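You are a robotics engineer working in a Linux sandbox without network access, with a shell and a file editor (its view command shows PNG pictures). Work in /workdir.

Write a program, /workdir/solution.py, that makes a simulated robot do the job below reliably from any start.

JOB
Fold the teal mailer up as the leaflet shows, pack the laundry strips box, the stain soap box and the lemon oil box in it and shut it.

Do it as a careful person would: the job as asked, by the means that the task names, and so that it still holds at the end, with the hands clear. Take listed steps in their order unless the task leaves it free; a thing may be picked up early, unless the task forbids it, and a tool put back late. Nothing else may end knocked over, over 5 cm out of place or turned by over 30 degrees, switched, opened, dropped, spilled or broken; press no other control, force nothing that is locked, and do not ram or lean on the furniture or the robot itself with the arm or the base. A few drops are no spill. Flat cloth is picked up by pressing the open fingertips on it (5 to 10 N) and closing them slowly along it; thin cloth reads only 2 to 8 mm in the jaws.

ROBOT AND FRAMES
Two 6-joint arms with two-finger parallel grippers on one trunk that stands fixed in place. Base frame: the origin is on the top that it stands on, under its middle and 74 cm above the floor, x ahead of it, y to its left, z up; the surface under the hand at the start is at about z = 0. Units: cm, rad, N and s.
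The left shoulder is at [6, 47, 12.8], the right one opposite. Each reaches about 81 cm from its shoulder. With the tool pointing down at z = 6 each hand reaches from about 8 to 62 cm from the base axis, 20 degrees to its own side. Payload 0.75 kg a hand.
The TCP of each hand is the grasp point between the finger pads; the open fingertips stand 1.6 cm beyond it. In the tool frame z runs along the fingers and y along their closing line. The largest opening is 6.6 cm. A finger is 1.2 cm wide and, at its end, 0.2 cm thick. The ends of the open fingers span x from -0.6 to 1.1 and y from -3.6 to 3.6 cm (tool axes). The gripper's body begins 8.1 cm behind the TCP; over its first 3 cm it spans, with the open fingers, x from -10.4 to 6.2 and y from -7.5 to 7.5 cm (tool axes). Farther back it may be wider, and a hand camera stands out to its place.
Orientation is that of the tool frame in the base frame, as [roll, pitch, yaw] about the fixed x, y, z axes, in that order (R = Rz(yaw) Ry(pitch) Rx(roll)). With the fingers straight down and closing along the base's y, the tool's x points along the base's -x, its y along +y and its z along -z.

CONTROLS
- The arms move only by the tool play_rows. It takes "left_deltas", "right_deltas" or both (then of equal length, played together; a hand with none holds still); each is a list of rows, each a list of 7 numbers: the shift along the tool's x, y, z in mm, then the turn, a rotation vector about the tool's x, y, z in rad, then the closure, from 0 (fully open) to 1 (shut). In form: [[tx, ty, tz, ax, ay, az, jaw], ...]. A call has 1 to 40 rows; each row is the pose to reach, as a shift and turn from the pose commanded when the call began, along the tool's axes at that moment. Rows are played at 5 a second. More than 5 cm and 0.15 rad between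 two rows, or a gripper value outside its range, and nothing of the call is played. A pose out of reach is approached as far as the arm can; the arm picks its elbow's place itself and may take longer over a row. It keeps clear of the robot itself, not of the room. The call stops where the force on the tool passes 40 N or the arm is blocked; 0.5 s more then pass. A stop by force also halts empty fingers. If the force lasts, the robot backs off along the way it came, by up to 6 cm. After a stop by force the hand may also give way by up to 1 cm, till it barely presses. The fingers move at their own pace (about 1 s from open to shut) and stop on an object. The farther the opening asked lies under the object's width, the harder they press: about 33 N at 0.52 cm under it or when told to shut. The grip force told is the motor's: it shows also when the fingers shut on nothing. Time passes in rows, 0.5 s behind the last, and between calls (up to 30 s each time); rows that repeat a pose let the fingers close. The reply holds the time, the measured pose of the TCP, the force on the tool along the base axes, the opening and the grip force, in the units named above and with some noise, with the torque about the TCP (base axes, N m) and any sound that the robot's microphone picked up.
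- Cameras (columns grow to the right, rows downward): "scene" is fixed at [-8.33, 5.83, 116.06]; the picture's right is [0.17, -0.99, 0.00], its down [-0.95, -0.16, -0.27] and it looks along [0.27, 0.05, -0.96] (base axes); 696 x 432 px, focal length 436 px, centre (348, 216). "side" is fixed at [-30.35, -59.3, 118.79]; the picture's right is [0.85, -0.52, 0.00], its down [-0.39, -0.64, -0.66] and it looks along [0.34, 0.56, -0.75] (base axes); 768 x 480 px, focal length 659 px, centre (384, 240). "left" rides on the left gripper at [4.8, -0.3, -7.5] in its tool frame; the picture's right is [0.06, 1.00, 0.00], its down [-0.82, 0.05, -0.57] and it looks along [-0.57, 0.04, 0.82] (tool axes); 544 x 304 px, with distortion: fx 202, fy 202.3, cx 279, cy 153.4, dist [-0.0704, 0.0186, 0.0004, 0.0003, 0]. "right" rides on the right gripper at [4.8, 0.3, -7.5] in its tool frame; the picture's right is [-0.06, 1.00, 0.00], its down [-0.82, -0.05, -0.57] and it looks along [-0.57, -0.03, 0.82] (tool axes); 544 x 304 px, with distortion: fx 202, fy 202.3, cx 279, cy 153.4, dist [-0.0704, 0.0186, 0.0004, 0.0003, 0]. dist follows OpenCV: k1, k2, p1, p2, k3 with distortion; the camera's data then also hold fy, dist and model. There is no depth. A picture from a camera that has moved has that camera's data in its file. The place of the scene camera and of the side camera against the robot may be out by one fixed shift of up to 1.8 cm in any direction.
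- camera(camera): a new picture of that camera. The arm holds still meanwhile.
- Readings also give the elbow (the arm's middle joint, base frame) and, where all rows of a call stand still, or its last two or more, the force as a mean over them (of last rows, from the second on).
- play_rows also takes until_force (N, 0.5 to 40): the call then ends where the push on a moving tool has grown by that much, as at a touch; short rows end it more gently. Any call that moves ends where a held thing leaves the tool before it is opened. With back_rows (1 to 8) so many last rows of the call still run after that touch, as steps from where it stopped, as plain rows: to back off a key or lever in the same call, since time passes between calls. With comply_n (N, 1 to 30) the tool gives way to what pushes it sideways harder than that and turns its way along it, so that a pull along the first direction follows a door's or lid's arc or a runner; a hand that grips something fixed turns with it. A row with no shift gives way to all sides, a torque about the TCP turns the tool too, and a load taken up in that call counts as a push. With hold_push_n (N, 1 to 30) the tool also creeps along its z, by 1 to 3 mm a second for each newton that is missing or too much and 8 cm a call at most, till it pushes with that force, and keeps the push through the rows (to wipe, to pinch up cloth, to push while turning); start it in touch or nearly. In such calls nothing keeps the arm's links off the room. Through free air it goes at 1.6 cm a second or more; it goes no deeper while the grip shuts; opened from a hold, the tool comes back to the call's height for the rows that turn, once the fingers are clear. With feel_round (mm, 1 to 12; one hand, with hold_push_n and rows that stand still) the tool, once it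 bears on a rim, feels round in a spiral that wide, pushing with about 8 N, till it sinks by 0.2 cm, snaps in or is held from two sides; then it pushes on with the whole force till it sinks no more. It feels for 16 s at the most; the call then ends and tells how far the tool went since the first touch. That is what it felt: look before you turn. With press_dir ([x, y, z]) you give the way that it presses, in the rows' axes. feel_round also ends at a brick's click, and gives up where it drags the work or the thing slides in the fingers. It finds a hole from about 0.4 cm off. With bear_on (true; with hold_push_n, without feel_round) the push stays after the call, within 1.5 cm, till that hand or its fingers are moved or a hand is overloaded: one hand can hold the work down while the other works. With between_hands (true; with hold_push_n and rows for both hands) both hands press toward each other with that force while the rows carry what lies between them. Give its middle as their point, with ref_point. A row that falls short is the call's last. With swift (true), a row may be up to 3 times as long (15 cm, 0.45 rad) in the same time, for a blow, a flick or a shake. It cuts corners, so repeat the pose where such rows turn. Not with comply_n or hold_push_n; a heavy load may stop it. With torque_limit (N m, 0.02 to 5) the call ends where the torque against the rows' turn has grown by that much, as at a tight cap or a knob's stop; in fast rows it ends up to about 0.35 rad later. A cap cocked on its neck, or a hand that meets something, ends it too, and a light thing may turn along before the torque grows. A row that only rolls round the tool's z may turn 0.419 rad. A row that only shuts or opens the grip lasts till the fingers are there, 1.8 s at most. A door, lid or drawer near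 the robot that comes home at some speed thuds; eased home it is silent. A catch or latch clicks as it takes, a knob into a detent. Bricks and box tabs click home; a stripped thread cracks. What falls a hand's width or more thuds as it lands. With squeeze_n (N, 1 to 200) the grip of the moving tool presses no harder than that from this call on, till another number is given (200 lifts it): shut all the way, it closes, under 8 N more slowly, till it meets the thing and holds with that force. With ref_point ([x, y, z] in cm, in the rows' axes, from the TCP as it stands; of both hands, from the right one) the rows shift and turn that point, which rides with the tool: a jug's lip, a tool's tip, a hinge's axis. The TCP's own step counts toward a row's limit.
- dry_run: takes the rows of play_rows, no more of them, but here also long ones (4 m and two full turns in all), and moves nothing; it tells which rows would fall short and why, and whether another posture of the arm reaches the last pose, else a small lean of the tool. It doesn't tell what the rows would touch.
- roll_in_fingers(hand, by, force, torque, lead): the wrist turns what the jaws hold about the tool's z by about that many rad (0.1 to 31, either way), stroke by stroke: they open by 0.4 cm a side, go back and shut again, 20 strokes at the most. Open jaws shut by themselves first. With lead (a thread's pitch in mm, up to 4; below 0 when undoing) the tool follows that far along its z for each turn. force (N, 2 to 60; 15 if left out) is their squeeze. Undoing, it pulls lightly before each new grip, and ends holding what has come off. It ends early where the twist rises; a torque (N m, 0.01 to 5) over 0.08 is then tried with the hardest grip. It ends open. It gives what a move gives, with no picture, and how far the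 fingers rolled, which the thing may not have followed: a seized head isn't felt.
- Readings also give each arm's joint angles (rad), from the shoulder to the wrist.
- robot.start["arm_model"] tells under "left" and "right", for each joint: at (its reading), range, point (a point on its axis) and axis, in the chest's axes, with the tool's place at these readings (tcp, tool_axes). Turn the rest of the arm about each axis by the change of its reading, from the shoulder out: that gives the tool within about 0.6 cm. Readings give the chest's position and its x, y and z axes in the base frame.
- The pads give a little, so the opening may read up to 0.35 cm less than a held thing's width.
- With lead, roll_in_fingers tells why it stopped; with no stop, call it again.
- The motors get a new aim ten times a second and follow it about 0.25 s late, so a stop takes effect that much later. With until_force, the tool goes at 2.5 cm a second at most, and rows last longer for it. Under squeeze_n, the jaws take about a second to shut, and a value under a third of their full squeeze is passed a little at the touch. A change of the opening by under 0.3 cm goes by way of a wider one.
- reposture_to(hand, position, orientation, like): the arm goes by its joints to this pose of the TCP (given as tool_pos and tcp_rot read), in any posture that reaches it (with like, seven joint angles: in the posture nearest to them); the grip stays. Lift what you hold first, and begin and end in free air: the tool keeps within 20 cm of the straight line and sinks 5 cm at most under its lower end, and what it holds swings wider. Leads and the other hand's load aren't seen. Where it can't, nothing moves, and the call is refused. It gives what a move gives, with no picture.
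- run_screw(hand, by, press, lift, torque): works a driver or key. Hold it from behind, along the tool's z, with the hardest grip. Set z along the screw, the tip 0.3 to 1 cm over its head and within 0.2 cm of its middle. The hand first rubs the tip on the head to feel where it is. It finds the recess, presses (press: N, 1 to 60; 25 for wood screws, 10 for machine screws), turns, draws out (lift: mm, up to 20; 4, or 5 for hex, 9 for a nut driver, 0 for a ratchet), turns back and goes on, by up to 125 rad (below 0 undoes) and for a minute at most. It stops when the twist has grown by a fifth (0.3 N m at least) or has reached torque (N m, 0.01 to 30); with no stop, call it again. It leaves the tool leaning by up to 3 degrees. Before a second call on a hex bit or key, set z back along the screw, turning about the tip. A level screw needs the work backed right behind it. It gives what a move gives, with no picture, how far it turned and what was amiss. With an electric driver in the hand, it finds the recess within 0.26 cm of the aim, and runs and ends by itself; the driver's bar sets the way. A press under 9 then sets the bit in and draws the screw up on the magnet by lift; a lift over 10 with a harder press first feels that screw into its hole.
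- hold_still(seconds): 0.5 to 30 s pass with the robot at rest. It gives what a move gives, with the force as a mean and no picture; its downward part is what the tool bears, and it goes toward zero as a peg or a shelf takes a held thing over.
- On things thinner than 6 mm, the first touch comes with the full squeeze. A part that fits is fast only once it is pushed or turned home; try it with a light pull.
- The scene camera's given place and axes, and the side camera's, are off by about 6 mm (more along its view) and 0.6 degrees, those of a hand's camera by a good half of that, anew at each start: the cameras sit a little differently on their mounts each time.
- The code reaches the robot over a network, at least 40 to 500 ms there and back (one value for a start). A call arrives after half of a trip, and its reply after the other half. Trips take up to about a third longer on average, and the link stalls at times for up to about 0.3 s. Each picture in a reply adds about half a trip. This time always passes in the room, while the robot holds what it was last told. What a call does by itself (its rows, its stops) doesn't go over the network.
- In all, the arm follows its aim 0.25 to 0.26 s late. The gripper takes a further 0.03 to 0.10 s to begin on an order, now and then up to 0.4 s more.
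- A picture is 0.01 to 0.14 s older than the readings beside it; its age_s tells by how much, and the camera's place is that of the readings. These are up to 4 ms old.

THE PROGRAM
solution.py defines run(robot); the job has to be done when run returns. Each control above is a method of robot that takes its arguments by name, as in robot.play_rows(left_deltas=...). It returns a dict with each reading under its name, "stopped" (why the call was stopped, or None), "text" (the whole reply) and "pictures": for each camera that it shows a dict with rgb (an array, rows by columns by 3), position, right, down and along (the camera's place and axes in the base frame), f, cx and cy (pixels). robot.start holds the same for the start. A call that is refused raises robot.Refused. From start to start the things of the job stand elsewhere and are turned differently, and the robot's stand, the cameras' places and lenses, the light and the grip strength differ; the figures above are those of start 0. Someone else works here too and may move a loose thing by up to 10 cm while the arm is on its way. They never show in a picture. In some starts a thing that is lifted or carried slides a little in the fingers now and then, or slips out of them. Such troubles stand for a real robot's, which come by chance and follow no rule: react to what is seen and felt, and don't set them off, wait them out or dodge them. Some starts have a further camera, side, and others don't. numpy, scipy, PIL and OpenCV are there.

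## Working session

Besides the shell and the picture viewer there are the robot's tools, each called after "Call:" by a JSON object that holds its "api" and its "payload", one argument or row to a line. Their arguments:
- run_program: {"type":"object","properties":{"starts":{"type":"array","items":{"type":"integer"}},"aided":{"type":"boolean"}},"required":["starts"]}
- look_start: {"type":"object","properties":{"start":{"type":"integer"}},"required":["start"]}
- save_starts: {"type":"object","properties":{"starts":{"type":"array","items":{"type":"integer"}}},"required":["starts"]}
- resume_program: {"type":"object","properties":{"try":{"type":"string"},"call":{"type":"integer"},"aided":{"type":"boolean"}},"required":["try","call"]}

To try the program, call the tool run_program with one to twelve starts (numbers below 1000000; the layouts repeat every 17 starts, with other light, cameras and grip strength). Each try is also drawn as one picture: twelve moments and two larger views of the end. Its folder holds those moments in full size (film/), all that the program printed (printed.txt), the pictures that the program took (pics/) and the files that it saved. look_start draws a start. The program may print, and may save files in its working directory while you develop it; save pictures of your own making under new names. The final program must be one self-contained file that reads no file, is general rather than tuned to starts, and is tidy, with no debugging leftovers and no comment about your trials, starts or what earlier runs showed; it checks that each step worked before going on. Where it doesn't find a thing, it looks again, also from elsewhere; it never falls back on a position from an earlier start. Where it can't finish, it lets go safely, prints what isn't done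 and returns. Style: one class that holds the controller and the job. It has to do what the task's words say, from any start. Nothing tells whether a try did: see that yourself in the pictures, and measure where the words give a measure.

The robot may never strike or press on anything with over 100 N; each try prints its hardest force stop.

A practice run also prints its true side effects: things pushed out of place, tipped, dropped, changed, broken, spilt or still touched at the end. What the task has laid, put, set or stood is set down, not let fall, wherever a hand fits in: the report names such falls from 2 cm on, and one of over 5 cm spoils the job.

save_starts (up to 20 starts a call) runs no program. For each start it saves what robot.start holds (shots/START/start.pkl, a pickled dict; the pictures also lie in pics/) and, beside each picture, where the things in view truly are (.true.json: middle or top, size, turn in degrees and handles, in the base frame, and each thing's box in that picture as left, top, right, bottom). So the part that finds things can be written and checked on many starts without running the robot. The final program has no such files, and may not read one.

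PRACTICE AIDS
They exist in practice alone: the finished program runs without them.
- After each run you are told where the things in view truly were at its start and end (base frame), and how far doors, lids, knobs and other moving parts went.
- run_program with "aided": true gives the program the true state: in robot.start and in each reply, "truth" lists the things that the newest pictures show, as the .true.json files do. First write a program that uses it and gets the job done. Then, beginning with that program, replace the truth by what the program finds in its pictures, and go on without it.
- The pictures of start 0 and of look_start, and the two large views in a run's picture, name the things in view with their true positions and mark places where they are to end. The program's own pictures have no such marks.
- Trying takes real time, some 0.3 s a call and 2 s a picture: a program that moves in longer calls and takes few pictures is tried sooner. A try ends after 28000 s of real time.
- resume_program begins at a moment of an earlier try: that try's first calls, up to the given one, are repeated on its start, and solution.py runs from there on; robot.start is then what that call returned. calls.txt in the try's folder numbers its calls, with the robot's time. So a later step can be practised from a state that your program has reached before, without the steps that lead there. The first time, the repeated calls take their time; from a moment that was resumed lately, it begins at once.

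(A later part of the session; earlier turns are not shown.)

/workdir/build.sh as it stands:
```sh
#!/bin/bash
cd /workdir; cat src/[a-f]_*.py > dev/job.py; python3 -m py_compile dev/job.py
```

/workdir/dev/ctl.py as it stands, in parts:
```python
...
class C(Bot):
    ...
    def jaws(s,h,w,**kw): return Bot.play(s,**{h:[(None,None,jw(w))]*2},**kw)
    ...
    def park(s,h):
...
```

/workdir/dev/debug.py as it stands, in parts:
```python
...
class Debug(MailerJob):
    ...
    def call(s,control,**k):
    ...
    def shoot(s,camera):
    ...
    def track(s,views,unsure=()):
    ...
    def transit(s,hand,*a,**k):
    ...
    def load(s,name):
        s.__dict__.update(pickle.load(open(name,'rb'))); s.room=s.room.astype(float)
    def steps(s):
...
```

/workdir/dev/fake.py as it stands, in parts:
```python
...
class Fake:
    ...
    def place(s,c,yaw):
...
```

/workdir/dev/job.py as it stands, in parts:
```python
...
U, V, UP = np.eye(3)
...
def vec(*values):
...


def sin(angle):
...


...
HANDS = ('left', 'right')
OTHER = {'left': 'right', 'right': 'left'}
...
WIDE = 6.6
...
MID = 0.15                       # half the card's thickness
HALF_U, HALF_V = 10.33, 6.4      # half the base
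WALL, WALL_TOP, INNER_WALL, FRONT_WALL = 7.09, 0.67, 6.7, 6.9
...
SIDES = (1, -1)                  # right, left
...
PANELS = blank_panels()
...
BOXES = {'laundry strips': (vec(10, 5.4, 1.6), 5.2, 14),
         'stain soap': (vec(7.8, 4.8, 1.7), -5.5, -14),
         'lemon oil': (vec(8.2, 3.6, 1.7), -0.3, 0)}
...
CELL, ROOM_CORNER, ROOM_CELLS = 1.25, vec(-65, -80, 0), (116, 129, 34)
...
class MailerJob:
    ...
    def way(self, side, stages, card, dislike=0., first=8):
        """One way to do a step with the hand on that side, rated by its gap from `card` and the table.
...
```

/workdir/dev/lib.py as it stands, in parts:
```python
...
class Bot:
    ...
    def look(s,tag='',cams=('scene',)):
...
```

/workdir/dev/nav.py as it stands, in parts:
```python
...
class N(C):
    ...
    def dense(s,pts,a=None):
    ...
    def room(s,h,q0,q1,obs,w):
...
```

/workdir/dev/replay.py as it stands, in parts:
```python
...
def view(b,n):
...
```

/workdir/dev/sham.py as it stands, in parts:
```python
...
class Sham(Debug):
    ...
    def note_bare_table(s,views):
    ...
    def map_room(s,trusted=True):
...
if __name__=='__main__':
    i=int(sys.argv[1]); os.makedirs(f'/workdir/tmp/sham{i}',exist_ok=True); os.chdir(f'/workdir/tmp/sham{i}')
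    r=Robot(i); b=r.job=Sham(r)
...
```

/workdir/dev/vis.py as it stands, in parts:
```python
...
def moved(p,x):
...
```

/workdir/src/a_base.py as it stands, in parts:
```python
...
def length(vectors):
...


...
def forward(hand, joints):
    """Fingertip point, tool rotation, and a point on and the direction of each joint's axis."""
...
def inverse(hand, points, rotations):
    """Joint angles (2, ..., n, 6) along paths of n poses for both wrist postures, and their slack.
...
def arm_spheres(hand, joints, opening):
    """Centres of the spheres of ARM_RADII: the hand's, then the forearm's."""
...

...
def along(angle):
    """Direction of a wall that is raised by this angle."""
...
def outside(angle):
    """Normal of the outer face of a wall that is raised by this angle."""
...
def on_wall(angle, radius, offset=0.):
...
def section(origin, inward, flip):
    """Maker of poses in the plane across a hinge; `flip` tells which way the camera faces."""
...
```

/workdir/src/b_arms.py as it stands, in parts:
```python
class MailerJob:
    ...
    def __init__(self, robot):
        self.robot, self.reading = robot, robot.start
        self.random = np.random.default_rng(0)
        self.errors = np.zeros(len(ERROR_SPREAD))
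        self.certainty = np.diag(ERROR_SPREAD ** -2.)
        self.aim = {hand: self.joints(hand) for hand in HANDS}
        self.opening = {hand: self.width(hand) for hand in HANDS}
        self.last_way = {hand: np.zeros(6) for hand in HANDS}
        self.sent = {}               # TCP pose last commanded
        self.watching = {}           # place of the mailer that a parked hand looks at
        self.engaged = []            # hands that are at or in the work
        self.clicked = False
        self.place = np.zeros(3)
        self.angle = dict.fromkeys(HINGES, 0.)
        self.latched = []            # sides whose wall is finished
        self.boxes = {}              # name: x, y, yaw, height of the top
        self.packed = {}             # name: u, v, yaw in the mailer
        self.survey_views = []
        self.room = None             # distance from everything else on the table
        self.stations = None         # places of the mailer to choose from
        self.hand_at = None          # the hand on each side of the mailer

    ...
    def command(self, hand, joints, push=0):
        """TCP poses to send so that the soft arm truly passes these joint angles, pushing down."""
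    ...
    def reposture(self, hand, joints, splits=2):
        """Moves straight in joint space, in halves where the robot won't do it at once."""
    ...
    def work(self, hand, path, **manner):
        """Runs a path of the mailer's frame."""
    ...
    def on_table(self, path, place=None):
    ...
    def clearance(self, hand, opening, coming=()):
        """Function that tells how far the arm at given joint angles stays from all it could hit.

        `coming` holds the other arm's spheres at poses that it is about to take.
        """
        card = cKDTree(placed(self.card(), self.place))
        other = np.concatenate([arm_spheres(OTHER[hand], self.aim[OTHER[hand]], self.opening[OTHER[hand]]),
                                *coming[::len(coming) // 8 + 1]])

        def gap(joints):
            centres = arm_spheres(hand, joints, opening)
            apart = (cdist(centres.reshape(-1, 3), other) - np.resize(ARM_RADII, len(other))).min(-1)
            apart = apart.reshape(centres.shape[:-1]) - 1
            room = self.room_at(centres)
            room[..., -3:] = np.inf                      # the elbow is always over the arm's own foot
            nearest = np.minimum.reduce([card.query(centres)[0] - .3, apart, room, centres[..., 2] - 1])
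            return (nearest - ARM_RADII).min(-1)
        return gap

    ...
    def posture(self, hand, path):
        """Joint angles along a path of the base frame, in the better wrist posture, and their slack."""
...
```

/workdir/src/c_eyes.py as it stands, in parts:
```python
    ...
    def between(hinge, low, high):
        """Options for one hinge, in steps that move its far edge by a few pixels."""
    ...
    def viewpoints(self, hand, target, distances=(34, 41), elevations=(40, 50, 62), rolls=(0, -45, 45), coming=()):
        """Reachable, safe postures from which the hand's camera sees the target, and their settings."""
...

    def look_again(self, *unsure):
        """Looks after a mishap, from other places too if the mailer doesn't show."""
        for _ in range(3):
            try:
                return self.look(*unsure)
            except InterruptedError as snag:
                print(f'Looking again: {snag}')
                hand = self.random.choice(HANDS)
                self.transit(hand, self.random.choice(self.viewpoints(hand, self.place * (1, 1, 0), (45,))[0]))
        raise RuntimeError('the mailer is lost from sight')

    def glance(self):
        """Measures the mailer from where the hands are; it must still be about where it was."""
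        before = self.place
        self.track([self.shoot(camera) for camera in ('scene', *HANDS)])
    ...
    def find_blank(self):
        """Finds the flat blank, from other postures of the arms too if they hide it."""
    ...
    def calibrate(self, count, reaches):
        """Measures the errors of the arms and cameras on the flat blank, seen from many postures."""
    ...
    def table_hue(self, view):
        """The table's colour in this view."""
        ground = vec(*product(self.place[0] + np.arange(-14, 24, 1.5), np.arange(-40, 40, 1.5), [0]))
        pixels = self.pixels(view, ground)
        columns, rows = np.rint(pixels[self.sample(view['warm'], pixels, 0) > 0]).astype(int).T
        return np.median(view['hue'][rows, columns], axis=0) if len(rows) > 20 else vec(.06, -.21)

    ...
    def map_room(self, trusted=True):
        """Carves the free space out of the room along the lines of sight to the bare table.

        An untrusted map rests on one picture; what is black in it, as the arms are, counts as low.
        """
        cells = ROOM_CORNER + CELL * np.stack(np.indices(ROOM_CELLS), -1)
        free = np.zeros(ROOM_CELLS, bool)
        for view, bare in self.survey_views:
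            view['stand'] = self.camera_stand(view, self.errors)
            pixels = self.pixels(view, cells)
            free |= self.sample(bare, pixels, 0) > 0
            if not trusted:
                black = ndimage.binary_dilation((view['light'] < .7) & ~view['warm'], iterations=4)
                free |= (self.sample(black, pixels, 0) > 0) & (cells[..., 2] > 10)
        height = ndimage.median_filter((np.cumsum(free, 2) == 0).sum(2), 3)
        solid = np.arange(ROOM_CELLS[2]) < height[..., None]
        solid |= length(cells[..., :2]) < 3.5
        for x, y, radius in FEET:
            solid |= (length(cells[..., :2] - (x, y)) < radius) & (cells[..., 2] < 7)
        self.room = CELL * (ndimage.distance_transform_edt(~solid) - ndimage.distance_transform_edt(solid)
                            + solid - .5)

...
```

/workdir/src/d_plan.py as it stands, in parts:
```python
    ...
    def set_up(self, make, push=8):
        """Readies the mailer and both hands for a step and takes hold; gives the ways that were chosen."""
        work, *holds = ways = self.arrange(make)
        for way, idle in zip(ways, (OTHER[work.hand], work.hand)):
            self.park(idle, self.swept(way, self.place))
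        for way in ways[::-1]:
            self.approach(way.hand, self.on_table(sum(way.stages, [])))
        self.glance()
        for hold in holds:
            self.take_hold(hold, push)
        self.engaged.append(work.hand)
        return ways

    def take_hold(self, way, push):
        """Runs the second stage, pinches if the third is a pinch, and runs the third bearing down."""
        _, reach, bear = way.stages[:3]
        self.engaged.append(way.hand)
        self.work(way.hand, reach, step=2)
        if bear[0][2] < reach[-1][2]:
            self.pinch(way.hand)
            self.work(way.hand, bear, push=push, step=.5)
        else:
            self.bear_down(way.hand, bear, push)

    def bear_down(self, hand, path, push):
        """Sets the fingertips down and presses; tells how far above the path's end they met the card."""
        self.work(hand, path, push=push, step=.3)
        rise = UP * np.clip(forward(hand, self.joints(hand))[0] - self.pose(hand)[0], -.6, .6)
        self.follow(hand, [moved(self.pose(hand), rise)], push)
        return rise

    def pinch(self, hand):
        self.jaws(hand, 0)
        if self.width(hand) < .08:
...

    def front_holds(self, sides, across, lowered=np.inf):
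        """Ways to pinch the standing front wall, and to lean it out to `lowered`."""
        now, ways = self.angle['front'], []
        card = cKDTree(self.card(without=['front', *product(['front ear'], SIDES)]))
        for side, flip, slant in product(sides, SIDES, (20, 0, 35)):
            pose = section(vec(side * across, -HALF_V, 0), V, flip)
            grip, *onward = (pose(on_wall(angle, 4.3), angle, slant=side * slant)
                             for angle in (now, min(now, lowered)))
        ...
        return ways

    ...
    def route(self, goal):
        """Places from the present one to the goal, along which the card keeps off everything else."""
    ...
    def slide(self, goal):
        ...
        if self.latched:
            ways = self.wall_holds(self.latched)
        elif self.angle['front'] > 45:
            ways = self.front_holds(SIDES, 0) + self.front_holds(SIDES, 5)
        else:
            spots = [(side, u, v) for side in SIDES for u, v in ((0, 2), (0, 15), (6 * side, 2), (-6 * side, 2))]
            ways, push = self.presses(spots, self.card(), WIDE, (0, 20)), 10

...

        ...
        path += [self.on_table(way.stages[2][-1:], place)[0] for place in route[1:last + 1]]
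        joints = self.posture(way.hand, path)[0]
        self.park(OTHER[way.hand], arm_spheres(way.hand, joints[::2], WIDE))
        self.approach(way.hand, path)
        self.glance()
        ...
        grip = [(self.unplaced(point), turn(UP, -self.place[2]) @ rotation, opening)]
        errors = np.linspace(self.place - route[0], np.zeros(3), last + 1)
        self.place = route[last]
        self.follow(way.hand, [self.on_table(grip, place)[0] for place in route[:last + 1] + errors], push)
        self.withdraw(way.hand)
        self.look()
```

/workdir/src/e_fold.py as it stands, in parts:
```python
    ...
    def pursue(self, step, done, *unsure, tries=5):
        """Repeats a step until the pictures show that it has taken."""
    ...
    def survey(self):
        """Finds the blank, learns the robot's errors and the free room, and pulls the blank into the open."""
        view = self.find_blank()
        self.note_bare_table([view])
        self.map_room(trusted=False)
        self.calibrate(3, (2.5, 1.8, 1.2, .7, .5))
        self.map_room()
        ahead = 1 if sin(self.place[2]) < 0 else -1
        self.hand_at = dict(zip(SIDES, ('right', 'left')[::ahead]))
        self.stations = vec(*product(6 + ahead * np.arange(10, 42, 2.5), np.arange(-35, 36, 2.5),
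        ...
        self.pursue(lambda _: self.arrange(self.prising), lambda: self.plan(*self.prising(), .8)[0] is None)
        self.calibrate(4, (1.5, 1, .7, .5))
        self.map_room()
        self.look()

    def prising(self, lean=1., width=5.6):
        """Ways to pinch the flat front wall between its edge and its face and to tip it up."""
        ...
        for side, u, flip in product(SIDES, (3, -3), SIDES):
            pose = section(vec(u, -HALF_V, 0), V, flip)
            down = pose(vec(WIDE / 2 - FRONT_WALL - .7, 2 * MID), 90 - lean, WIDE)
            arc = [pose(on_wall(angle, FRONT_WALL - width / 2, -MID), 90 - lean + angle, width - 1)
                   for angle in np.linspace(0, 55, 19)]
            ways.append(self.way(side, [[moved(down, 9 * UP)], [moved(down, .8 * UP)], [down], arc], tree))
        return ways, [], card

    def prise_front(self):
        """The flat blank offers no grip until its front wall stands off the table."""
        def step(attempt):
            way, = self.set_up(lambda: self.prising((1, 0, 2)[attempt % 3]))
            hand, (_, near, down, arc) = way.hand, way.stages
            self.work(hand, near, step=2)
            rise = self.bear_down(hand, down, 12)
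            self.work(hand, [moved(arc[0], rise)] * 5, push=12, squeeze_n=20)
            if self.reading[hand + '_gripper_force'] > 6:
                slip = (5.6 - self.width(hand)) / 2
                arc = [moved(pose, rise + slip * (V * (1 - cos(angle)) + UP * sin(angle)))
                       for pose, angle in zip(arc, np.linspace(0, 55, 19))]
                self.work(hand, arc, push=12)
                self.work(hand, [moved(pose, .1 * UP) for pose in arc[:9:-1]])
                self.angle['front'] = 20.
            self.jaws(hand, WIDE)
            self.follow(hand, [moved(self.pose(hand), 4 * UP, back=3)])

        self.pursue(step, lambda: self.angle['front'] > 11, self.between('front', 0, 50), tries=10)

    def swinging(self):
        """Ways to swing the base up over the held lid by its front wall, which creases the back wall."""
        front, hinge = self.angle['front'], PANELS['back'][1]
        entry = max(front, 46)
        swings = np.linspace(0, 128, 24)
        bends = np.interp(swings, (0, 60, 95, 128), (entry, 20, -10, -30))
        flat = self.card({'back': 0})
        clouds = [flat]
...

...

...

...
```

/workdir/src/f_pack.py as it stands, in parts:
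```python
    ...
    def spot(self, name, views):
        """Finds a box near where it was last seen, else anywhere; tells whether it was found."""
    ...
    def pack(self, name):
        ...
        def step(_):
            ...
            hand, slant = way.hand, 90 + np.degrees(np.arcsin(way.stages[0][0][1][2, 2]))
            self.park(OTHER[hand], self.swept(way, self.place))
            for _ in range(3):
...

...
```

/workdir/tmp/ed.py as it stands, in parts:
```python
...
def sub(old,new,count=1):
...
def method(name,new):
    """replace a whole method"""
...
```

```bash
cd /workdir; cat > tmp/p1.py <<'E'
import sys; sys.path.insert(0,'/workdir/tmp')
from ed import *
method('follow','''
    def follow(self, hand, path, push=0, step=1.5, fragile=False):
        """Runs a path of the base frame, pressing down with `push` newtons where it touches.

        Card that slips from the fingers is no reason to stop, unless the load is `fragile`.
        """
        self.watching.pop(hand, None)
        points, rotations, openings = (part[1:] for part in dense([self.pose(hand)] + path, step, 4.5))
        joints = min(inverse(hand, points, rotations)[0], key=lambda way: length(way[0] - self.aim[hand]))
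        commands = zip(*self.command(hand, joints, push), np.c_[openings, np.arange(len(joints))])
        commands = dense([(*self.sent[hand], vec(self.opening[hand], 0)), *commands], 4.5, 8)
        for first in range(1, len(commands[0]), 40):
            (origin, axes), (shifts, turns, jaws) = self.sent[hand], (part[first:first + 40] for part in commands)
            deltas = np.c_[(shifts - origin) @ axes * 10, Rotation.from_matrix(axes.T @ turns).as_rotvec(),
                           np.clip(1 - jaws[:, 0] / WIDE, 0, 1)]
            stopped = self.call('play_rows', **{hand + '_deltas': deltas.tolist()})
            self.sent[hand], self.opening[hand] = (shifts[-1], turns[-1]), jaws[-1, 0]
            if stopped:
                row = re.search(r'row (\\d+)', stopped)
                self.opening[hand], reached = jaws[min(int(row.group(1)), len(jaws)) - 1 if row else -1]
                if fragile or 'left the tool' not in stopped or OTHER[hand] + ' hand' in stopped:
                    raise InterruptedError(stopped)
                self.reposture(hand, self.joints(hand))
                self.follow(hand, list(zip(points, rotations, openings))[int(reached):], push, step)
                return
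''')
method('bear_down','''
    def bear_down(self, hand, path, push):
        """Sets the fingertips down, then presses; tells how far above the path's end they met the card."""
        self.work(hand, path + [moved(path[-1], -.15 * UP)], step=.3)
        self.work(hand, path[-1:], push=push / 2)
        rise = UP * np.clip(forward(hand, self.joints(hand))[0] - self.on_table(path)[-1][0], -.6, .6)
        self.work(hand, [moved(path[-1], rise)], push=push)
        return rise
''')
method('prising','''
    def prising(self, lean=.5):
        """Ways to pinch the flat front wall between its edge and its face and to tip it up."""
        card, ways = self.card(), []
        tree = cKDTree(card)
        for side, u, flip in product(SIDES, (3, -3), SIDES):
            pose = section(vec(u, -HALF_V, 0), V, flip)
            down = pose(vec(WIDE / 2 - FRONT_WALL - .6, 2 * MID), 90 - lean, WIDE)
            arc = [pose(on_wall(angle, 3.8, -MID), 90 - lean + angle, 5) for angle in np.linspace(0, 55, 19)]
            ways.append(self.way(side, [[moved(down, 9 * UP)], [moved(down, .8 * UP)], [down], arc], tree))
        return ways, [], card
''')
method('prise_front','''
    def prise_front(self):
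        """The flat blank offers no grip until its front wall stands off the table."""
        def step(attempt):
            (hand, (_, near, down, arc), *_), = self.set_up(lambda: self.prising((.5, -.5, 1.5)[attempt % 3]))
            self.work(hand, near, step=2)
            rise = self.bear_down(hand, down, 14)
            arc = [moved(pose, rise) for pose in arc]
            self.work(hand, arc[:1] * 4, push=14)
            if self.reading[hand + '_gripper_force'] > 5:
                self.work(hand, arc[:4], push=14)
                self.work(hand, arc[4:10], push=14)
                self.work(hand, arc[10:], push=14)
                self.work(hand, [moved(pose, .1 * UP) for pose in arc[:9:-1]])
                self.angle['front'] = 20.
            self.jaws(hand, WIDE)

        self.pursue(step, lambda: self.angle['front'] > 12, self.between('front', 0, 50), tries=10)
''')
method('swept','''
    def swept(self, way, place, back=0):
        """Centres of the arm's spheres all along a way, or along its way out if drawn `back`."""
        path = self.on_table([moved(pose, back=back) for pose in sum(way.stages, [])], place)
        return arm_spheres(way.hand, self.posture(way.hand, path)[0], dense(path)[2])[::2]

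    def make_room(self, way):
        """Parks the other hand clear of a way."""
        self.park(OTHER[way.hand], np.concatenate([self.swept(way, self.place, back) for back in (0, 8)]))
''')
sub('''        for way, idle in zip(ways, (OTHER[work.hand], work.hand)):
            self.park(idle, self.swept(way, self.place))
''','''        for way in ways:
            self.make_room(way)
''')
sub("self.park(OTHER[hand], self.swept(way, self.place))","self.make_room(way)")
sub("*coming[::len(coming) // 8 + 1]])","*coming[::len(coming) // 14 + 1]])")
method('front_holds','''
    def scoop(self, at):
        """Stages that get the fingers round the front wall, even a low one, and the angle it then has."""
        front = self.angle['front']
        entry = max(front, 46)
        edge = on_wall(front, FRONT_WALL) - np.interp(front, (30, 46), (.4, 0)) * outside(entry)
        depth = min(2.8, (edge[1] - 1.55) / sin(entry))
        return [[at(edge + 6 * along(entry) + (0, 2), entry, 3.2)],
                [at(edge + 1.5 * along(entry), entry, 3.2), at(edge - depth * along(entry), entry, 3.2),
                 at(on_wall(entry, 4.1), entry, np.interp(front, (30, 46), (1, 3.2)))]], entry

    def front_holds(self, sides, across, lowered=np.inf):
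        """Ways to pinch the front wall, and to lean it out to `lowered`."""
        card, ways = cKDTree(self.card(without=['front', *product(['front ear'], SIDES)])), []
        for side, flip, slant in product(sides, SIDES, (20, 0, 35)):
            at = partial(section(vec(side * across, -HALF_V, 0), V, flip), slant=side * slant)
            stages, entry = self.scoop(at)
            hold = [at(on_wall(angle, 4.1), angle) for angle in (entry, min(entry, lowered))]
            ways.append(self.way(side, stages + [hold], card, abs(slant - 20) / 400, 4))
        return ways
''')
sub('''        front, hinge = self.angle['front'], PANELS['back'][1]
        entry = max(front, 46)
        swings = np.linspace(0, 128, 24)
        bends = np.interp(swings, (0, 60, 95, 128), (entry, 20, -10, -30))
''','''        hinge, swings = PANELS['back'][1], np.linspace(0, 130, 24)
        bends = np.interp(swings, (0, 60, 95, 130), (max(self.angle['front'], 46), 20, -10, -30))
''')
sub('''            pose = section(vec(u, -HALF_V, 0), V, flip)

            def at(point, elevation, opening=0.):
                return pose(point, elevation, opening, slant=side * slant)

            edge = on_wall(front, FRONT_WALL) - .4 * outside(entry)
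            depth = min(2.8, (edge[1] - 1.55) / sin(entry))
            ways.append(self.way(side, [
                [at(edge + 6 * along(entry) + (0, 2), entry, 3.2)],
                [at(edge + 1.5 * along(entry), entry, 3.2), at(edge - depth * along(entry), entry, 3.2),
                 at(on_wall(entry, 4.1), entry, 1)],
''','''            at = partial(section(vec(u, -HALF_V, 0), V, flip), slant=side * slant)
            stages, entry = self.scoop(at)
            ways.append(self.way(side, stages + [
''')
sub('''        elif self.angle['front'] > 45:
            ways = self.front_holds(SIDES, 0) + self.front_holds(SIDES, 5)''','''        elif self.angle['front'] > 12:
            ways = self.front_holds(SIDES, 2.5) + self.front_holds(SIDES, -2.5) + self.front_holds(SIDES, 6)''')
sub("WIDE, (0, 20)), 10","WIDE, (0, 20)), 8")
sub('''        joints = self.posture(way.hand, path)[0]
        self.park(OTHER[way.hand], arm_spheres(way.hand, joints[::2], WIDE))
''','''        joints = self.posture(way.hand, path + [moved(path[-1], back=8)])[0]
        self.park(OTHER[way.hand], arm_spheres(way.hand, joints, WIDE))
''')
sub('''        errors = np.linspace(self.place - route[0], np.zeros(3), last + 1)
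        self.place = route[last]
        self.follow(way.hand, [self.on_table(grip, place)[0] for place in route[:last + 1] + errors], push)
''','''        route = route[:last + 1] + np.linspace(self.place - route[0], np.zeros(3), last + 1)
        path = [self.on_table(grip, place)[0] for place in route]
        try:
            self.follow(way.hand, path, push)
        finally:
            point, rotation = forward(way.hand, self.joints(way.hand))[:2]
            self.place = route[np.argmin([length(pose[0] - point) + 5 * abs(pose[1] - rotation).max() for pose in path])]
''')
method('look_again','''
    def look_again(self, *unsure):
        """Looks after a mishap, from other places too if the mailer doesn't show."""
        for attempt in range(4):
            try:
                if attempt:
                    hand = HANDS[attempt % 2]
                    self.transit(hand, self.random.choice(self.viewpoints(hand, self.place * (1, 1, 0), (45,))[0]))
                    self.track([self.shoot(camera) for camera in ('scene', *HANDS)], unsure)
                return self.look(*unsure)
            except InterruptedError as snag:
                print(f'Looking again: {snag}')
        raise RuntimeError('the mailer is lost from sight')
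''')
sub("ground = vec(*product(self.place[0] + np.arange(-14, 24, 1.5), np.arange(-40, 40, 1.5), [0]))","ground = vec(*product(6 + self.ahead * np.arange(0, 45, 1.5), np.arange(-40, 40, 1.5), [0]))")
sub('''        view = self.find_blank()
        self.note_bare_table([view])
''','''        view = self.find_blank()
        ahead = self.ahead = 1 if sin(self.place[2]) < 0 else -1
        self.note_bare_table([view])
''')
sub('''        ahead = 1 if sin(self.place[2]) < 0 else -1
        self.hand_at''','''        self.hand_at''')
sub('''        self.hand_at = None ''','''        self.ahead = 1               # whether the table lies ahead of the robot or behind it
        self.hand_at = None ''')
sub('''        solid = np.arange(ROOM_CELLS[2]) < height[..., None]
''','''        low = self.ahead * (cells[..., 0, 0] - 6) < -8                   # the floor beside the table
        for box in self.boxes.values():
            low |= length(cells[..., 0, :2] - box[:2]) < 11
        solid = np.arange(ROOM_CELLS[2]) < np.where(low, np.minimum(height, 3), height)[..., None]
''')
sub('''        self.calibrate(4, (1.5, 1, .7, .5))
        self.map_room()
''','''        self.calibrate(4, (1.5, 1, .7, .5))
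        for name in BOXES:
            self.spot(name, [view for view, _ in self.survey_views[-3:] if view['camera'] == 'scene'])
        self.map_room()
''')
s=open('/workdir/dev/debug.py').read()
s=s.replace("s.room=s.room.astype(float)","s.room=s.room.astype(float); s.ahead=1 if s.hand_at[1]=='right' else -1")
open('/workdir/dev/debug.py','w').write(s)
E
python3 tmp/p1.py && ./build.sh && (time python3 dev/sham.py 2; tail -5 tmp/sham2/log.txt)
```

```text
629    hold l [-9.95  0.5   4.2 ] [ 0.    0.71 -0.71] w 0.2 F [-0. -0.  0.]
641    slid [ 36.   0. -90.] -> [ 36.    2.5 -60. ]
641   plan stay c1.0 left#6/8 m2.8 r1.2
660 The mailer is folded, packed and shut.
660 cpu 28
real	0m28.744s
user	0m25.788s
sys	0m2.768s
```

```bash
cd /workdir; echo '{"first":0,"last":9,"verbose":false}' > dev/cfg.json
```

```text
(no output)
```

Call:
{"api": "run_program", "payload": {
  "starts": [2,3],
  "aided": true
}}

```text
start 2: the program ran to its end; ended at 285 s after 265 calls; force stops 1, the hardest at 40 N; side effects: none; picture: runs/054_start2/film.png
truly, at the start (base frame, cm): teal mailer middle [10.8, 20.3, 0.2], turned -111.0 degrees; laundry strips box middle [27.7, -22.1, 1.7], turned -76.0 degrees; teal mailer inside top [11.2, 20.2, 0.3], turned -111.0 degrees; stain soap box middle [18.9, -24.3, 1.8], turned -76.0 degrees; lemon oil box middle [10.7, -26.4, 1.8], turned -76.0 degrees; teal mailer tuck flap middle [38.0, 9.8, 0.2], turned to -0.0 degrees (shut 90.0, open 0.0); teal mailer lid middle [29.2, 13.2, 0.2], turned to -0.0 degrees (shut 90.0, open 0.0); teal mailer right lid wing middle [25.0, 2.1, 0.2], turned to 0.0 degrees (shut 90.0, open 0.0); teal mailer left lid wing middle [33.6, 24.2, 0.2], turned to 0.0 degrees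 (shut 90.0, open 0.0); teal mailer back wall middle [20.1, 16.7, 0.2], turned to -0.0 degrees (shut 90.0, open 0.0); small black board middle [19.2, -24.3, 0.5], turned -76.0 degrees; teal mailer right back ear middle [15.3, 4.8, 0.2], turned to 0.0 degrees (shut 90.0, open 0.0); teal mailer left back ear middle [24.6, 28.8, 0.2], turned to 0.0 degrees (shut 90.0, open 0.0); teal mailer right outer wall middle [5.8, 7.4, 0.2], turned to 0.0 degrees (shut 90.0, open 0.0); teal mailer left outer wall middle [15.9, 33.3, 0.2], turned to 0.0 degrees (shut 90.0, open 0.0); teal mailer right wall top middle [4.4, 3.8, 0.2], turned to 0.0 degrees (shut 90.0, open 0.0)
truly, at the end (base frame, cm): teal mailer middle [26.6, 18.8, 0.2], turned -108.0 degrees; laundry strips box middle [27.7, -22.1, 1.7], turned -76.0 degrees; teal mailer inside top [27.0, 18.7, 0.3], turned -108.0 degrees; stain soap box middle [18.9, -24.3, 1.8], turned -76.0 degrees; lemon oil box middle [10.7, -26.4, 1.8], turned -76.0 degrees; teal mailer front wall middle [17.2, 22.0, 0.2], turned to 0.0 degrees (shut 90.0, open 0.0); teal mailer left front ear middle [21.3, 34.1, 0.2], turned to 1.0 degrees (shut 90.0, open 0.0); teal mailer right wall top middle [21.0, 1.9, 0.2], turned to -0.0 degrees (shut 90.0, open 0.0); teal mailer right inner wall middle [19.8, -1.7, 0.2], turned to -0.1 degrees (shut 90.0, open 0.0); teal mailer right outer wall middle [22.2, 5.6, 0.2], turned to 0.0 degrees (shut 90.0, open 0.0); teal mailer left outer wall middle [31.0, 32.0, 0.2], turned to 0.1 degrees (shut 90.0, open 0.0); teal mailer right front ear middle [13.2, 9.7, 0.2], turned to 1.3 degrees (shut 90.0, open 0.0); teal mailer left wall top middle [32.2, 35.7, 0.2], turned to -0.0 degrees (shut 90.0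, open 0.0); teal mailer back wall middle [36.1, 15.7, 0.2], turned to -0.0 degrees (shut 90.0, open 0.0); teal mailer right back ear middle [31.9, 3.5, 0.2], turned to 0.2 degrees (shut 90.0, open 0.0); teal mailer left back ear middle [40.0, 28.0, 0.2], turned to 0.0 degrees (shut 90.0, open 0.0)
truly, parts that move: teal mailer tuck flap turns from 90 (shut) to 0 (open) degrees: -0 at the start, -0 to -0 on the way, 0 at the end; teal mailer lid turns from 90 (shut) to 0 (open) degrees: -0 at the start, -0 to -0 on the way, -0 at the end; teal mailer right lid wing turns from 90 (shut) to 0 (open) degrees: 0 at the start, 0 to 0 on the way, 0 at the end; teal mailer left lid wing turns from 90 (shut) to 0 (open) degrees: 0 at the start, 0 to 0 on the way, 0 at the end; teal mailer back wall turns from 90 (shut) to 0 (open) degrees: -0 at the start, -0.2 to -0 on the way, -0 at the end; teal mailer right back ear turns from 90 (shut) to 0 (open) degrees: 0 at the start, 0 to 0.2 on the way, 0.2 at the end; teal mailer left back ear turns from 90 (shut) to 0 (open) degrees: 0 at the start, 0 to 0 on the way, 0 at the end; teal mailer right outer wall turns from 90 (shut) to 0 (open) degrees: 0 at the start, 0 to 0.7 on the way, 0 at the end

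start 3: the program ran to its end; ended at 448 s after 298 calls; force stops 5, the hardest at 40 N; side effects: none; picture: runs/054_start3/film.png
truly, at the start (base frame, cm): teal mailer middle [6.5, 22.9, 0.2], turned -78.0 degrees; laundry strips box middle [26.9, -7.0, 1.7], turned -23.0 degrees; teal mailer inside top [6.9, 23.0, 0.3], turned -78.0 degrees; stain soap box middle [23.4, -15.4, 1.8], turned -23.0 degrees; lemon oil box middle [20.1, -23.2, 1.8], turned -23.0 degrees; small black board middle [23.5, -15.1, 0.5], turned -23.0 degrees; teal mailer tuck flap middle [35.0, 28.9, 0.2], turned to -0.0 degrees (shut 90.0, open 0.0); teal mailer lid middle [25.8, 27.0, 0.2], turned to -0.0 degrees (shut 90.0, open 0.0); teal mailer left lid wing middle [23.4, 38.6, 0.2], turned to 0.0 degrees (shut 90.0, open 0.0); teal mailer right lid wing middle [28.3, 15.4, 0.2], turned to 0.0 degrees (shut 90.0, open 0.0); teal mailer back wall middle [16.2, 24.9, 0.2], turned to -0.0 degrees (shut 90.0, open 0.0); teal mailer right inner wall middle [10.9, 1.7, 0.2], turned to 0.0 degrees (shut 90.0, open 0.0); teal mailer right back ear middle [18.7, 12.3, 0.2], turned to 0.0 degrees (shut 90.0, open 0.0); teal mailer right wall top middle [10.2, 5.5, 0.2], turned to 0.0 degrees (shut 90.0, open 0.0); teal mailer left back ear middle [13.4, 37.5, 0.2], turned to 0.0 degrees (shut 90.0, open 0.0); teal mailer right outer wall middle [9.4, 9.3, 0.2], turned to 0.0 degrees (shut 90.0, open 0.0)
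truly, at the end (base frame, cm): teal mailer middle [29.8, 27.1, 0.2], turned -108.0 degrees; laundry strips box middle [27.1, -7.1, 1.7], turned -23.0 degrees; teal mailer inside top [30.2, 27.0, 0.3], turned -108.0 degrees; stain soap box middle [23.5, -15.5, 1.8], turned -23.0 degrees; lemon oil box middle [20.2, -23.3, 1.8], turned -23.0 degrees; teal mailer right wall top middle [24.3, 10.2, 0.2], turned to -0.0 degrees (shut 90.0, open 0.0); teal mailer right inner wall middle [23.1, 6.6, 0.2], turned to -0.1 degrees (shut 90.0, open 0.0); teal mailer right outer wall middle [25.5, 13.9, 0.2], turned to 0.0 degrees (shut 90.0, open 0.0); teal mailer right front ear middle [16.5, 17.9, 0.2], turned to 0.7 degrees (shut 90.0, open 0.0); teal mailer right back ear middle [35.1, 11.8, 0.2], turned to 0.2 degrees (shut 90.0, open 0.0); teal mailer front wall middle [20.4, 30.2, 0.2], turned to -0.1 degrees (shut 90.0, open 0.0); teal mailer left front ear middle [24.4, 42.4, 0.2], turned to 0.7 degrees (shut 90.0, open 0.0); teal mailer back wall middle [39.3, 24.0, 0.2], turned to 0.0 degrees (shut 90.0, open 0.0); teal mailer right lid wing middle [44.9, 9.7, 0.2], turned to 0.3 degrees (shut 90.0, open 0.0); teal mailer left outer wall middle [34.1, 40.3, 0.2], turned to 0.0 degrees (shut 90.0, open 0.0); teal mailer left wall top middle [35.3, 44.0, 0.2], turned to 0.0 degrees (shut 90.0, open 0.0)
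truly, parts that move: teal mailer tuck flap turns from 90 (shut) to 0 (open) degrees: -0 at the start, -0 to -0 on the way, 0 at the end; teal mailer lid turns from 90 (shut) to 0 (open) degrees: -0 at the start, -0 to -0 on the way, -0 at the end; teal mailer left lid wing turns from 90 (shut) to 0 (open) degrees: 0 at the start, 0 to 0.1 on the way, 0.1 at the end; teal mailer right lid wing turns from 90 (shut) to 0 (open) degrees: 0 at the start, 0 to 0.3 on the way, 0.3 at the end; teal mailer back wall turns from 90 (shut) to 0 (open) degrees: -0 at the start, -0.1 to -0 on the way, 0 at the end; teal mailer right inner wall turns from 90 (shut) to 0 (open) degrees: 0 at the start, -0.1 to 0.2 on the way, -0.1 at the end; teal mailer right back ear turns from 90 (shut) to 0 (open) degrees: 0 at the start, 0 to 0.3 on the way, 0.2 at the end; teal mailer right wall top turns from 90 (shut) to 0 (open) degrees: 0 at the start, -0.1 to 0.2 on the way, -0 at the end
```

```bash
cd /workdir; for d in $(ls -d runs/* | tail -2); do echo $d; stat -c %y $d/log.txt; grep -v " glance" $d/log.txt | cut -c1-150; done
```

```text
runs/054_start2
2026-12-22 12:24:43.106704894 +0000
0 == 0 find the blank and pull it into the open  cpu 0
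26 calib 1367 0.28 10.2,20.5,-111 off 0.6,-0.2,-0 
26   plan [  23.5   20.  -105. ] c1.0 left#5/8 m1.9 r1.6
34    hold l [0.  2.  0.3] [ 0.  0. -1.] w 6.61 F [ 0. -2. 11.]
41 look 22.7,19.9,-109 off 0.6,-0.2,0 
41    slid [  10.21   20.48 -110.92] -> [  22.67   19.94 -109.06]
41   plan stay c1.0 left#4/8 m1.9 r1.7
46 look 22.7,19.9,-109 off 0.6,-0.2,0 
46   plan stay c1.0 left#4/8 m1.9 r1.7
75 calib 1993 0.28 22.9,20.0,-109 off 0.4,-0.3,0 
78 look 22.8,19.9,-109 off 0.5,-0.2,0 
78 == 1 lift the front wall off the table  cpu 11
78   plan stay c1.0 left#5/8 m1.9 r1.7
95 look 23.5,19.8,-109 off 0.5,-0.3,-0 
95   plan stay c1.0 left#5/8 m1.8 r1.8
112 look 23.5,19.8,-109 off 0.5,-0.3,-0 
112   plan stay c1.0 left#5/8 m2.0 r1.7
133 look 24.0,19.7,-109 off 0.5,-0.2,-0 
133   plan stay c1.0 left#4/8 m1.9 r1.8
144   STOP play_rows stopped in row 3 (left hand): the force on the tool passed its limit at 40 N (the readings are from after the  []
144 Starting the step afresh: stopped in row 3 (left hand): the force on the tool passed its limit at 40 N (the readings are from after the stop); the
154 look 24.2,19.6,-108 off 0.5,-0.2,-1 
154   plan stay c1.0 left#6/8 m1.8 r1.0
171 look 24.3,19.6,-109 off 0.5,-0.2,-0 
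171   plan stay c1.0 left#5/8 m2.0 r1.8
192 look 25.0,19.4,-108 off 0.5,-0.2,-1 
192   plan stay c1.0 left#7/8 m1.9 r1.1
209 look 25.6,19.1,-108 off 0.5,-0.3,-1 
209   plan stay c1.0 left#4/8 m1.8 r1.8
227 look 25.6,19.1,-108 off 0.5,-0.2,-1 
227   plan stay c1.0 left#4/8 m2.0 r1.9
248 look 26.1,19.0,-108 off 0.5,-0.2,-0 
248   plan stay c1.0 left#7/8 m1.9 r1.2
265 look 26.1,19.1,-108 off 0.5,-0.3,-0 
265 Stopped, since it did not take in 10 tries. Not done: lift the front wall off the table; raise the back wall; raise the front wall; fold in the ri
265 cpu 26
runs/054_start3
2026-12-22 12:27:50.113764746 +0000
0 == 0 find the blank and pull it into the open  cpu 0
20 calib 1313 0.27 5.9,22.7,-78 off 0.6,0.2,-0 
20   plan [  28.5   27.5 -105. ] c0.7 left#4/8 m1.9 r0.9
28    hold l [0.  2.  0.3] [ 0.  0. -1.] w 6.6 F [ 0. -1.  8.]
29   STOP play_rows stopped in row 13 (left hand): the force on the tool passed its limit at 40 N (the readings are from after the []
29 Starting the step afresh: stopped in row 13 (left hand): the force on the tool passed its limit at 40 N (the readings are from after the stop); the
37 look 13.8,20.1,-89 off 0.7,0.2,-1 
37   plan [  28.5   27.5 -105. ] c0.7 left#4/8 m1.9 r0.9
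37   plan [  28.5   27.5 -105. ] c0.7 left#4/8 m1.9 r0.9
45    hold l [0.  2.  0.3] [ 0.  0. -1.] w 6.53 F [ 0. -3.  5.]
52 look 24.7,25.3,-108 off 0.8,0.2,-0 
52    slid [ 13.82  20.12 -89.2 ] -> [  24.73   25.35 -107.95]
52   plan stay c0.7 left#5/8 m1.9 r0.9
57 look 24.8,25.3,-108 off 0.7,0.2,-0 
57   plan stay c0.6 left#5/8 m1.9 r0.9
84 calib 1909 0.32 24.9,25.3,-108 off 0.6,0.2,0 
87 look 24.9,25.3,-108 off 0.6,0.2,-0 
87 == 1 lift the front wall off the table  cpu 13
87   plan stay c0.6 left#5/8 m1.9 r0.9
96   STOP play_rows stopped in row 3 (left hand): the force on the tool passed its limit at 40 N (the readings are from after the  []
96 Starting the step afresh: stopped in row 3 (left hand): the force on the tool passed its limit at 40 N (the readings are from after the stop); the 
105 look 25.4,25.1,-108 off 0.6,0.2,-0 
105   plan stay c0.6 left#5/8 m1.8 r1.0
122 look 25.4,25.2,-108 off 0.6,0.1,0 
122   plan stay c0.6 left#5/8 m2.0 r0.9
143 look 25.7,25.0,-108 off 0.6,0.2,0 
143   plan [  28.5   27.5 -105. ] c0.7 left#5/8 m1.9 r0.9
151    hold l [0.  2.  0.3] [ 0.  0. -1.] w 6.62 F [ 3. -2.  3.]
157 look 28.0,27.0,-108 off 0.6,0.2,-0 
157    slid [  25.66   25.04 -108.16] -> [  28.04   27.01 -107.8 ]
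157   plan stay c0.9 left#5/8 m1.9 r0.9
174 look 28.8,26.8,-108 off 0.5,0.1,-0 
174   plan stay c0.6 left#5/8 m1.8 r1.0
191 look 29.0,26.7,-108 off 0.6,0.2,-0 
191   plan stay c0.6 left#5/8 m2.0 r1.0
200   STOP play_rows stopped in row 3 (left hand): the force on the tool passed its limit at 40 N (the readings are from after the  []
200 Starting the step afresh: stopped in row 3 (left hand): the force on the tool passed its limit at 40 N (the readings are from after the stop); the
209 look 29.4,26.7,-107 off 0.6,0.1,-1 
209   plan stay c0.6 left#5/8 m1.9 r1.1
218   STOP play_rows stopped in row 4 (left hand): the force on the tool passed its limit at 40 N (the readings are from after the  []
218 Starting the step afresh: stopped in row 4 (left hand): the force on the tool passed its limit at 40 N (the readings are from after the stop); the
227 look 30.0,26.5,-107 off 0.6,0.1,0 
227   plan [  28.5   27.5 -105. ] c0.7 left#5/8 m1.8 r1.0
235    hold l [0.  2.  0.3] [ 0.  0. -1.] w 6.58 F [ 2. -1.  4.]
242 look 29.1,27.1,-107 off 0.6,0.1,-1 
242    slid [  29.98   26.48 -107.21] -> [  29.08   27.07 -107.19]
242   plan stay c0.6 left#5/8 m1.8 r1.0
259 look 29.0,27.0,-108 off 0.6,0.1,-0 
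259   plan stay c0.6 left#5/8 m2.0 r0.9
280 look 29.2,26.9,-108 off 0.6,0.2,-0 
280   plan stay c0.6 left#5/8 m1.9 r1.0
289   STOP play_rows stopped in row 2 (left hand): the force on the tool passed its limit at 40 N (the readings are from after the  []
289 Starting the step afresh: stopped in row 2 (left hand): the force on the tool passed its limit at 40 N (the readings are from after the stop); the
298 look 29.2,27.0,-108 off 0.6,0.1,-0 
298 Stopped, since it did not take in 10 tries. Not done: lift the front wall off the table; raise the back wall; raise the front wall; fold in the ri
298 cpu 30
```

```bash
cd /workdir; python3 tmp/calls.py 054_start2 l 83 265 | grep play | awk -F'[][]' '{split($2,a," "); if (a[3]<4.5) print}' | cut -c1-125 | head -52;  python3 tmp/calls.py 054_start3 l 26 30 q
```

```text
83 play l [  3.05 -10.63   1.11] e [ 0.05 -0.03  0.01] r [ 0.  -0.1  0.2] F [0. 0. 2.] w 6.6 g 0.0  
84 play l [  3.1  -10.57   0.29] e [0.1  0.03 0.14] r [ 0.2 -0.1  0.6] F [-2. -2. 14.] w 6.53 g 0.0  
85 play l [  3.1  -10.57   0.29] e [ 0.1   0.03 -0.01] r [ 0.2 -0.1  0.5] F [4. 3. 4.] w 6.62 g 0.0  
86 play l [  3.04 -10.64   0.25] e [ 0.04 -0.04 -0.04] r [-0.  -0.1 -0.1] F [3. 3. 9.] w 6.62 g 0.0  
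87 play l [  3.   -10.69   0.32] e [-0.   -0.49  0.02] r [-0.6  0.3 -0.3] F [-5. -7. 20.] w 5.05 g 0.9  
88 play l [  3.04 -10.8    0.36] e [ 0.04 -0.6   0.07] r [-0.8  0.3 -0.6] F [-1. -2. -0.] w 6.59 g 0.1  
100 play l [  3.1  -10.47   1.18] e [0.1  0.13 0.08] r [ 0.  -0.2  0.1] F [-0. -1.  2.] w 6.6 g 0.1  
101 play l [  3.02 -10.52   0.38] e [0.02 0.08 0.23] r [ 0.1 -0.3  0.6] F [-2. -2. 11.] w 6.56 g 0.1  
102 play l [  3.03 -10.57   0.39] e [0.03 0.03 0.09] r [ 0.1 -0.4  0.3] F [2. 3. 5.] w 6.61 g 0.1  
103 play l [  2.88 -10.69   0.39] e [-0.12 -0.09  0.  ] r [-0.2  0.  -0.6] F [3. 2. 4.] w 6.61 g 0.0  
104 play l [  2.84 -10.56   0.4 ] e [-0.16 -0.36  0.02] r [-0.5  0.3 -0.1] F [-8. -8. 21.] w 4.9 g 0.0  
105 play l [  2.93 -10.74   0.45] e [-0.07 -0.54  0.06] r [-0.9  0.3 -0.1] F [-0. -2.  2.] w 6.54 g 0.0  
117 play l [  2.96 -10.64   1.04] e [-0.04 -0.04 -0.06] r [ 0.3 -0.1 -0.2] F [0. 1. 2.] w 6.62 g 0.0  
118 play l [  3.   -10.62   0.21] e [ 0.   -0.02  0.06] r [ 0.3 -0.  -0.2] F [-1. -1.  7.] w 6.58 g 0.1  
119 play l [  3.   -10.62   0.21] e [ 0.   -0.02 -0.09] r [ 0.3 -0.  -0.2] F [ 0. -0.  6.] w 6.58 g 0.1  
120 play l [  3.   -10.62   0.21] e [ 0.   -0.02 -0.  ] r [ 0.3 -0.  -0.2] F [-1. -2. 16.] w 6.57 g 0.0  
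121 play l [  2.94 -10.45   0.24] e [-0.06 -0.25  0.03] r [-0.1  0.3 -0.3] F [-8. -8. 20.] w 5.61 g 19.3  
122 play l [  3.01 -10.28   0.67] e [ 0.01 -0.15 -0.15] r [ 0.1  0.  -0.3] F [-3. -3. 13.] w 4.97 g 0.1  
123 play l [ 2.97 -9.97  1.56] e [-0.03 -0.27 -0.39] r [-0.1  0.  -0.7] F [-2. -3.  4.] w 4.98 g 0.0  
124 play l [ 2.89 -8.45  2.54] e [-0.11  0.01 -0.72] r [ 0.4  0.3 -0.1] F [-2. -4.  3.] w 4.99 g 0.0  
125 play l [ 3.04 -9.52  2.23] e [0.04 0.07 0.01] r [-0.1 -0.1 -0.1] F [ 2.  2. -1.] w 5.02 g 0.0  
126 play l [ 2.99 -9.51  2.23] e [-0.01  0.08  0.01] r [ 0.1 -0.1 -0.1] F [ 3.  3. -2.] w 6.63 g 0.1  
140 play l [  3.12 -10.67   1.02] e [ 0.12 -0.07 -0.08] r [ 0.  -0.1  0.1] F [-1.  1.  1.] w 6.63 g 0.1  
141 play l [  3.17 -10.57   0.33] e [0.17 0.03 0.18] r [ 0.3 -0.2  0.4] F [-3. -3. 16.] w 6.55 g 0.1  
142 play l [  3.1  -10.65   0.29] e [ 0.1  -0.05 -0.01] r [ 0.3 -0.2  0.2] F [3. 2. 6.] w 6.61 g 0.0  
143 play l [  3.06 -10.67   0.29] e [ 0.06 -0.07 -0.  ] r [ 0.2 -0.1 -0.3] F [1. 1. 8.] w 6.61 g 0.0  
144 play l [  3.02 -10.5    0.35] e [ 0.02 -0.3   0.05] r [-0.2  0.2  0. ] F [0. 1. 6.] w 5.48 g 0.7  stopped in row 3 (left 
146 play l [  3.04 -10.59   0.38] e [ 0.02 -0.08  0.03] r [-0.2 -0.1 -0.2] F [-1. -1. -1.] w 4.99 g 0.0  
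147 play l [  3.02 -10.56   0.38] e [-0.   -0.06  0.03] r [-0.1 -0.   0.2] F [ 1.  0. -1.] w 6.59 g 0.1  
159 play l [ -3.06 -10.58   1.09] e [-0.06  0.02 -0.01] r [ 0.1 -0.   0.1] F [-0.  1.  1.] w 6.59 g 0.0  
160 play l [ -2.95 -10.4    0.41] e [0.05 0.2  0.26] r [ 0.3 -0.3  0.7] F [-3. -4. 21.] w 6.49 g 0.0  
161 play l [ -2.98 -10.49   0.37] e [0.02 0.11 0.07] r [ 0.3 -0.2  0.7] F [-0. -2. 10.] w 6.52 g 0.0  
162 play l [ -3.02 -10.51   0.37] e [-0.02  0.09  0.  ] r [ 0.1 -0.2  0.1] F [-0.  0.  8.] w 6.6 g 0.6  
163 play l [ -3.09 -10.24   0.4 ] e [-0.09 -0.04  0.03] r [-0.1 -0.1  0.1] F [-4. -5. 17.] w 4.93 g 0.0  
164 play l [ -2.98 -10.3    0.44] e [ 0.02 -0.1   0.07] r [0.2 0.1 0. ] F [-1. -0. -1.] w 6.58 g 0.0  
176 play l [  3.03 -10.66   1.1 ] e [ 0.03 -0.06  0.  ] r [ 0.1 -0.1 -0.1] F [ 1. -0.  0.] w 6.58 g 0.0  
177 play l [  3.13 -10.58   0.29] e [0.13 0.02 0.14] r [ 0.2 -0.2 -0.1] F [ 0. -1.  6.] w 6.55 g 0.0  
178 play l [  3.13 -10.58   0.29] e [ 0.13  0.02 -0.01] r [ 0.2 -0.2 -0.3] F [3. 1. 3.] w 6.55 g 0.3  
179 play l [  3.11 -10.55   0.29] e [0.11 0.05 0.  ] r [ 0.3 -0.1 -0.6] F [4. 1. 6.] w 6.56 g 0.5  
180 play l [  2.98 -10.56   0.31] e [-0.02 -0.36  0.02] r [-0.3  0.3 -0.4] F [-7. -9. 20.] w 5.35 g 12.9  
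181 play l [  3.02 -10.07   0.73] e [ 0.02  0.06 -0.16] r [-0.3 -0.1 -0.3] F [ 1.  0. 10.] w 5.02 g 0.4  
182 play l [ 2.97 -9.83  1.55] e [-0.03 -0.13 -0.48] r [-0.1 -0.  -0.3] F [-1. -2.  4.] w 5.0 g 0.1  
183 play l [ 2.88 -8.44  2.54] e [-0.12  0.02 -0.8 ] r [0.4 0.2 0. ] F [-2. -3.  0.] w 5.04 g 0.1  
184 play l [ 2.95 -9.55  2.26] e [-0.05  0.05 -0.04] r [-0.2 -0.1 -0.2] F [ 2.  4. -2.] w 5.04 g 0.1  
185 play l [ 2.98 -9.51  2.28] e [-0.02  0.08 -0.02] r [-0.  -0.2 -0.2] F [ 3.  2. -1.] w 6.61 g 0.1  
197 play l [ -3.09 -10.61   1.04] e [-0.09 -0.01 -0.06] r [-0.  -0.   0.3] F [0. 1. 1.] w 6.61 g 0.1  
198 play l [ -2.95 -10.43   0.3 ] e [0.05 0.17 0.15] r [ 0.3 -0.2  0.9] F [-3. -4. 16.] w 6.54 g 0.1  
199 play l [ -2.9  -10.45   0.35] e [0.1  0.15 0.05] r [ 0.4 -0.3  0.8] F [2. 0. 8.] w 6.57 g 0.0  
200 play l [ -3.03 -10.54   0.31] e [-0.03  0.06 -0.04] r [ 0.1 -0.1  0. ] F [2. 3. 4.] w 6.59 g 0.1  
201 play l [ -3.06 -10.68   0.34] e [-0.06 -0.48 -0.01] r [-0.6  0.1 -0. ] F [-5. -9. 24.] w 5.03 g 1.0  
202 play l [ -2.95 -10.61   0.35] e [ 0.05 -0.41 -0.  ] r [-0.8  0.2 -0.2] F [-5. -8. 18.] w 6.49 g 0.0  
215 play l [  2.93 -10.58   0.94] e [-0.07  0.02 -0.16] r [ 0.4  0.1 -0.5] F [1. 0. 1.] w 6.61 g 0.1  
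26 play l [0.08 2.06 0.25] e [0.08 0.06 0.1 ] r [ 0.2 -0.1  0.2] F [ 0. -0.  6.] w 6.61 g 0.1 [-86.  -6. 141.   0.  44.  82.] 
27 play l [-0.    2.07  0.25] e [-0.    0.07 -0.05] r [0.2 0.1 0.2] F [3. 0. 2.] w 6.61 g 0.0 [-86.  -6. 141.   0.  45.  82.] 
28 play l [-0.01  2.03  0.25] e [-0.01  0.03  0.  ] r [-0.2  0.2  0.3] F [1. 0. 8.] w 6.6 g 0.0 [-85.  -6. 141.  -0.  45.  82.] 
29 play l [ 5.82 10.98  0.29] e [  4.78 -13.93   0.04] r [-0.7  0.5  1.3] F [2. 2. 2.] w 6.61 g 0.1 [-66.   4. 128.  -1.  48. 128.] stopped in row 13 (left hand): the force
30 repo l [0.45 1.86 0.26] e [-0.05 -0.03 -0.03] r [ 0.1 -0.1  0.1] F [ 3.  2. -0.] w 6.61 g 0.1 [-66.   4. 129.  -1.  48. 128.] 
```

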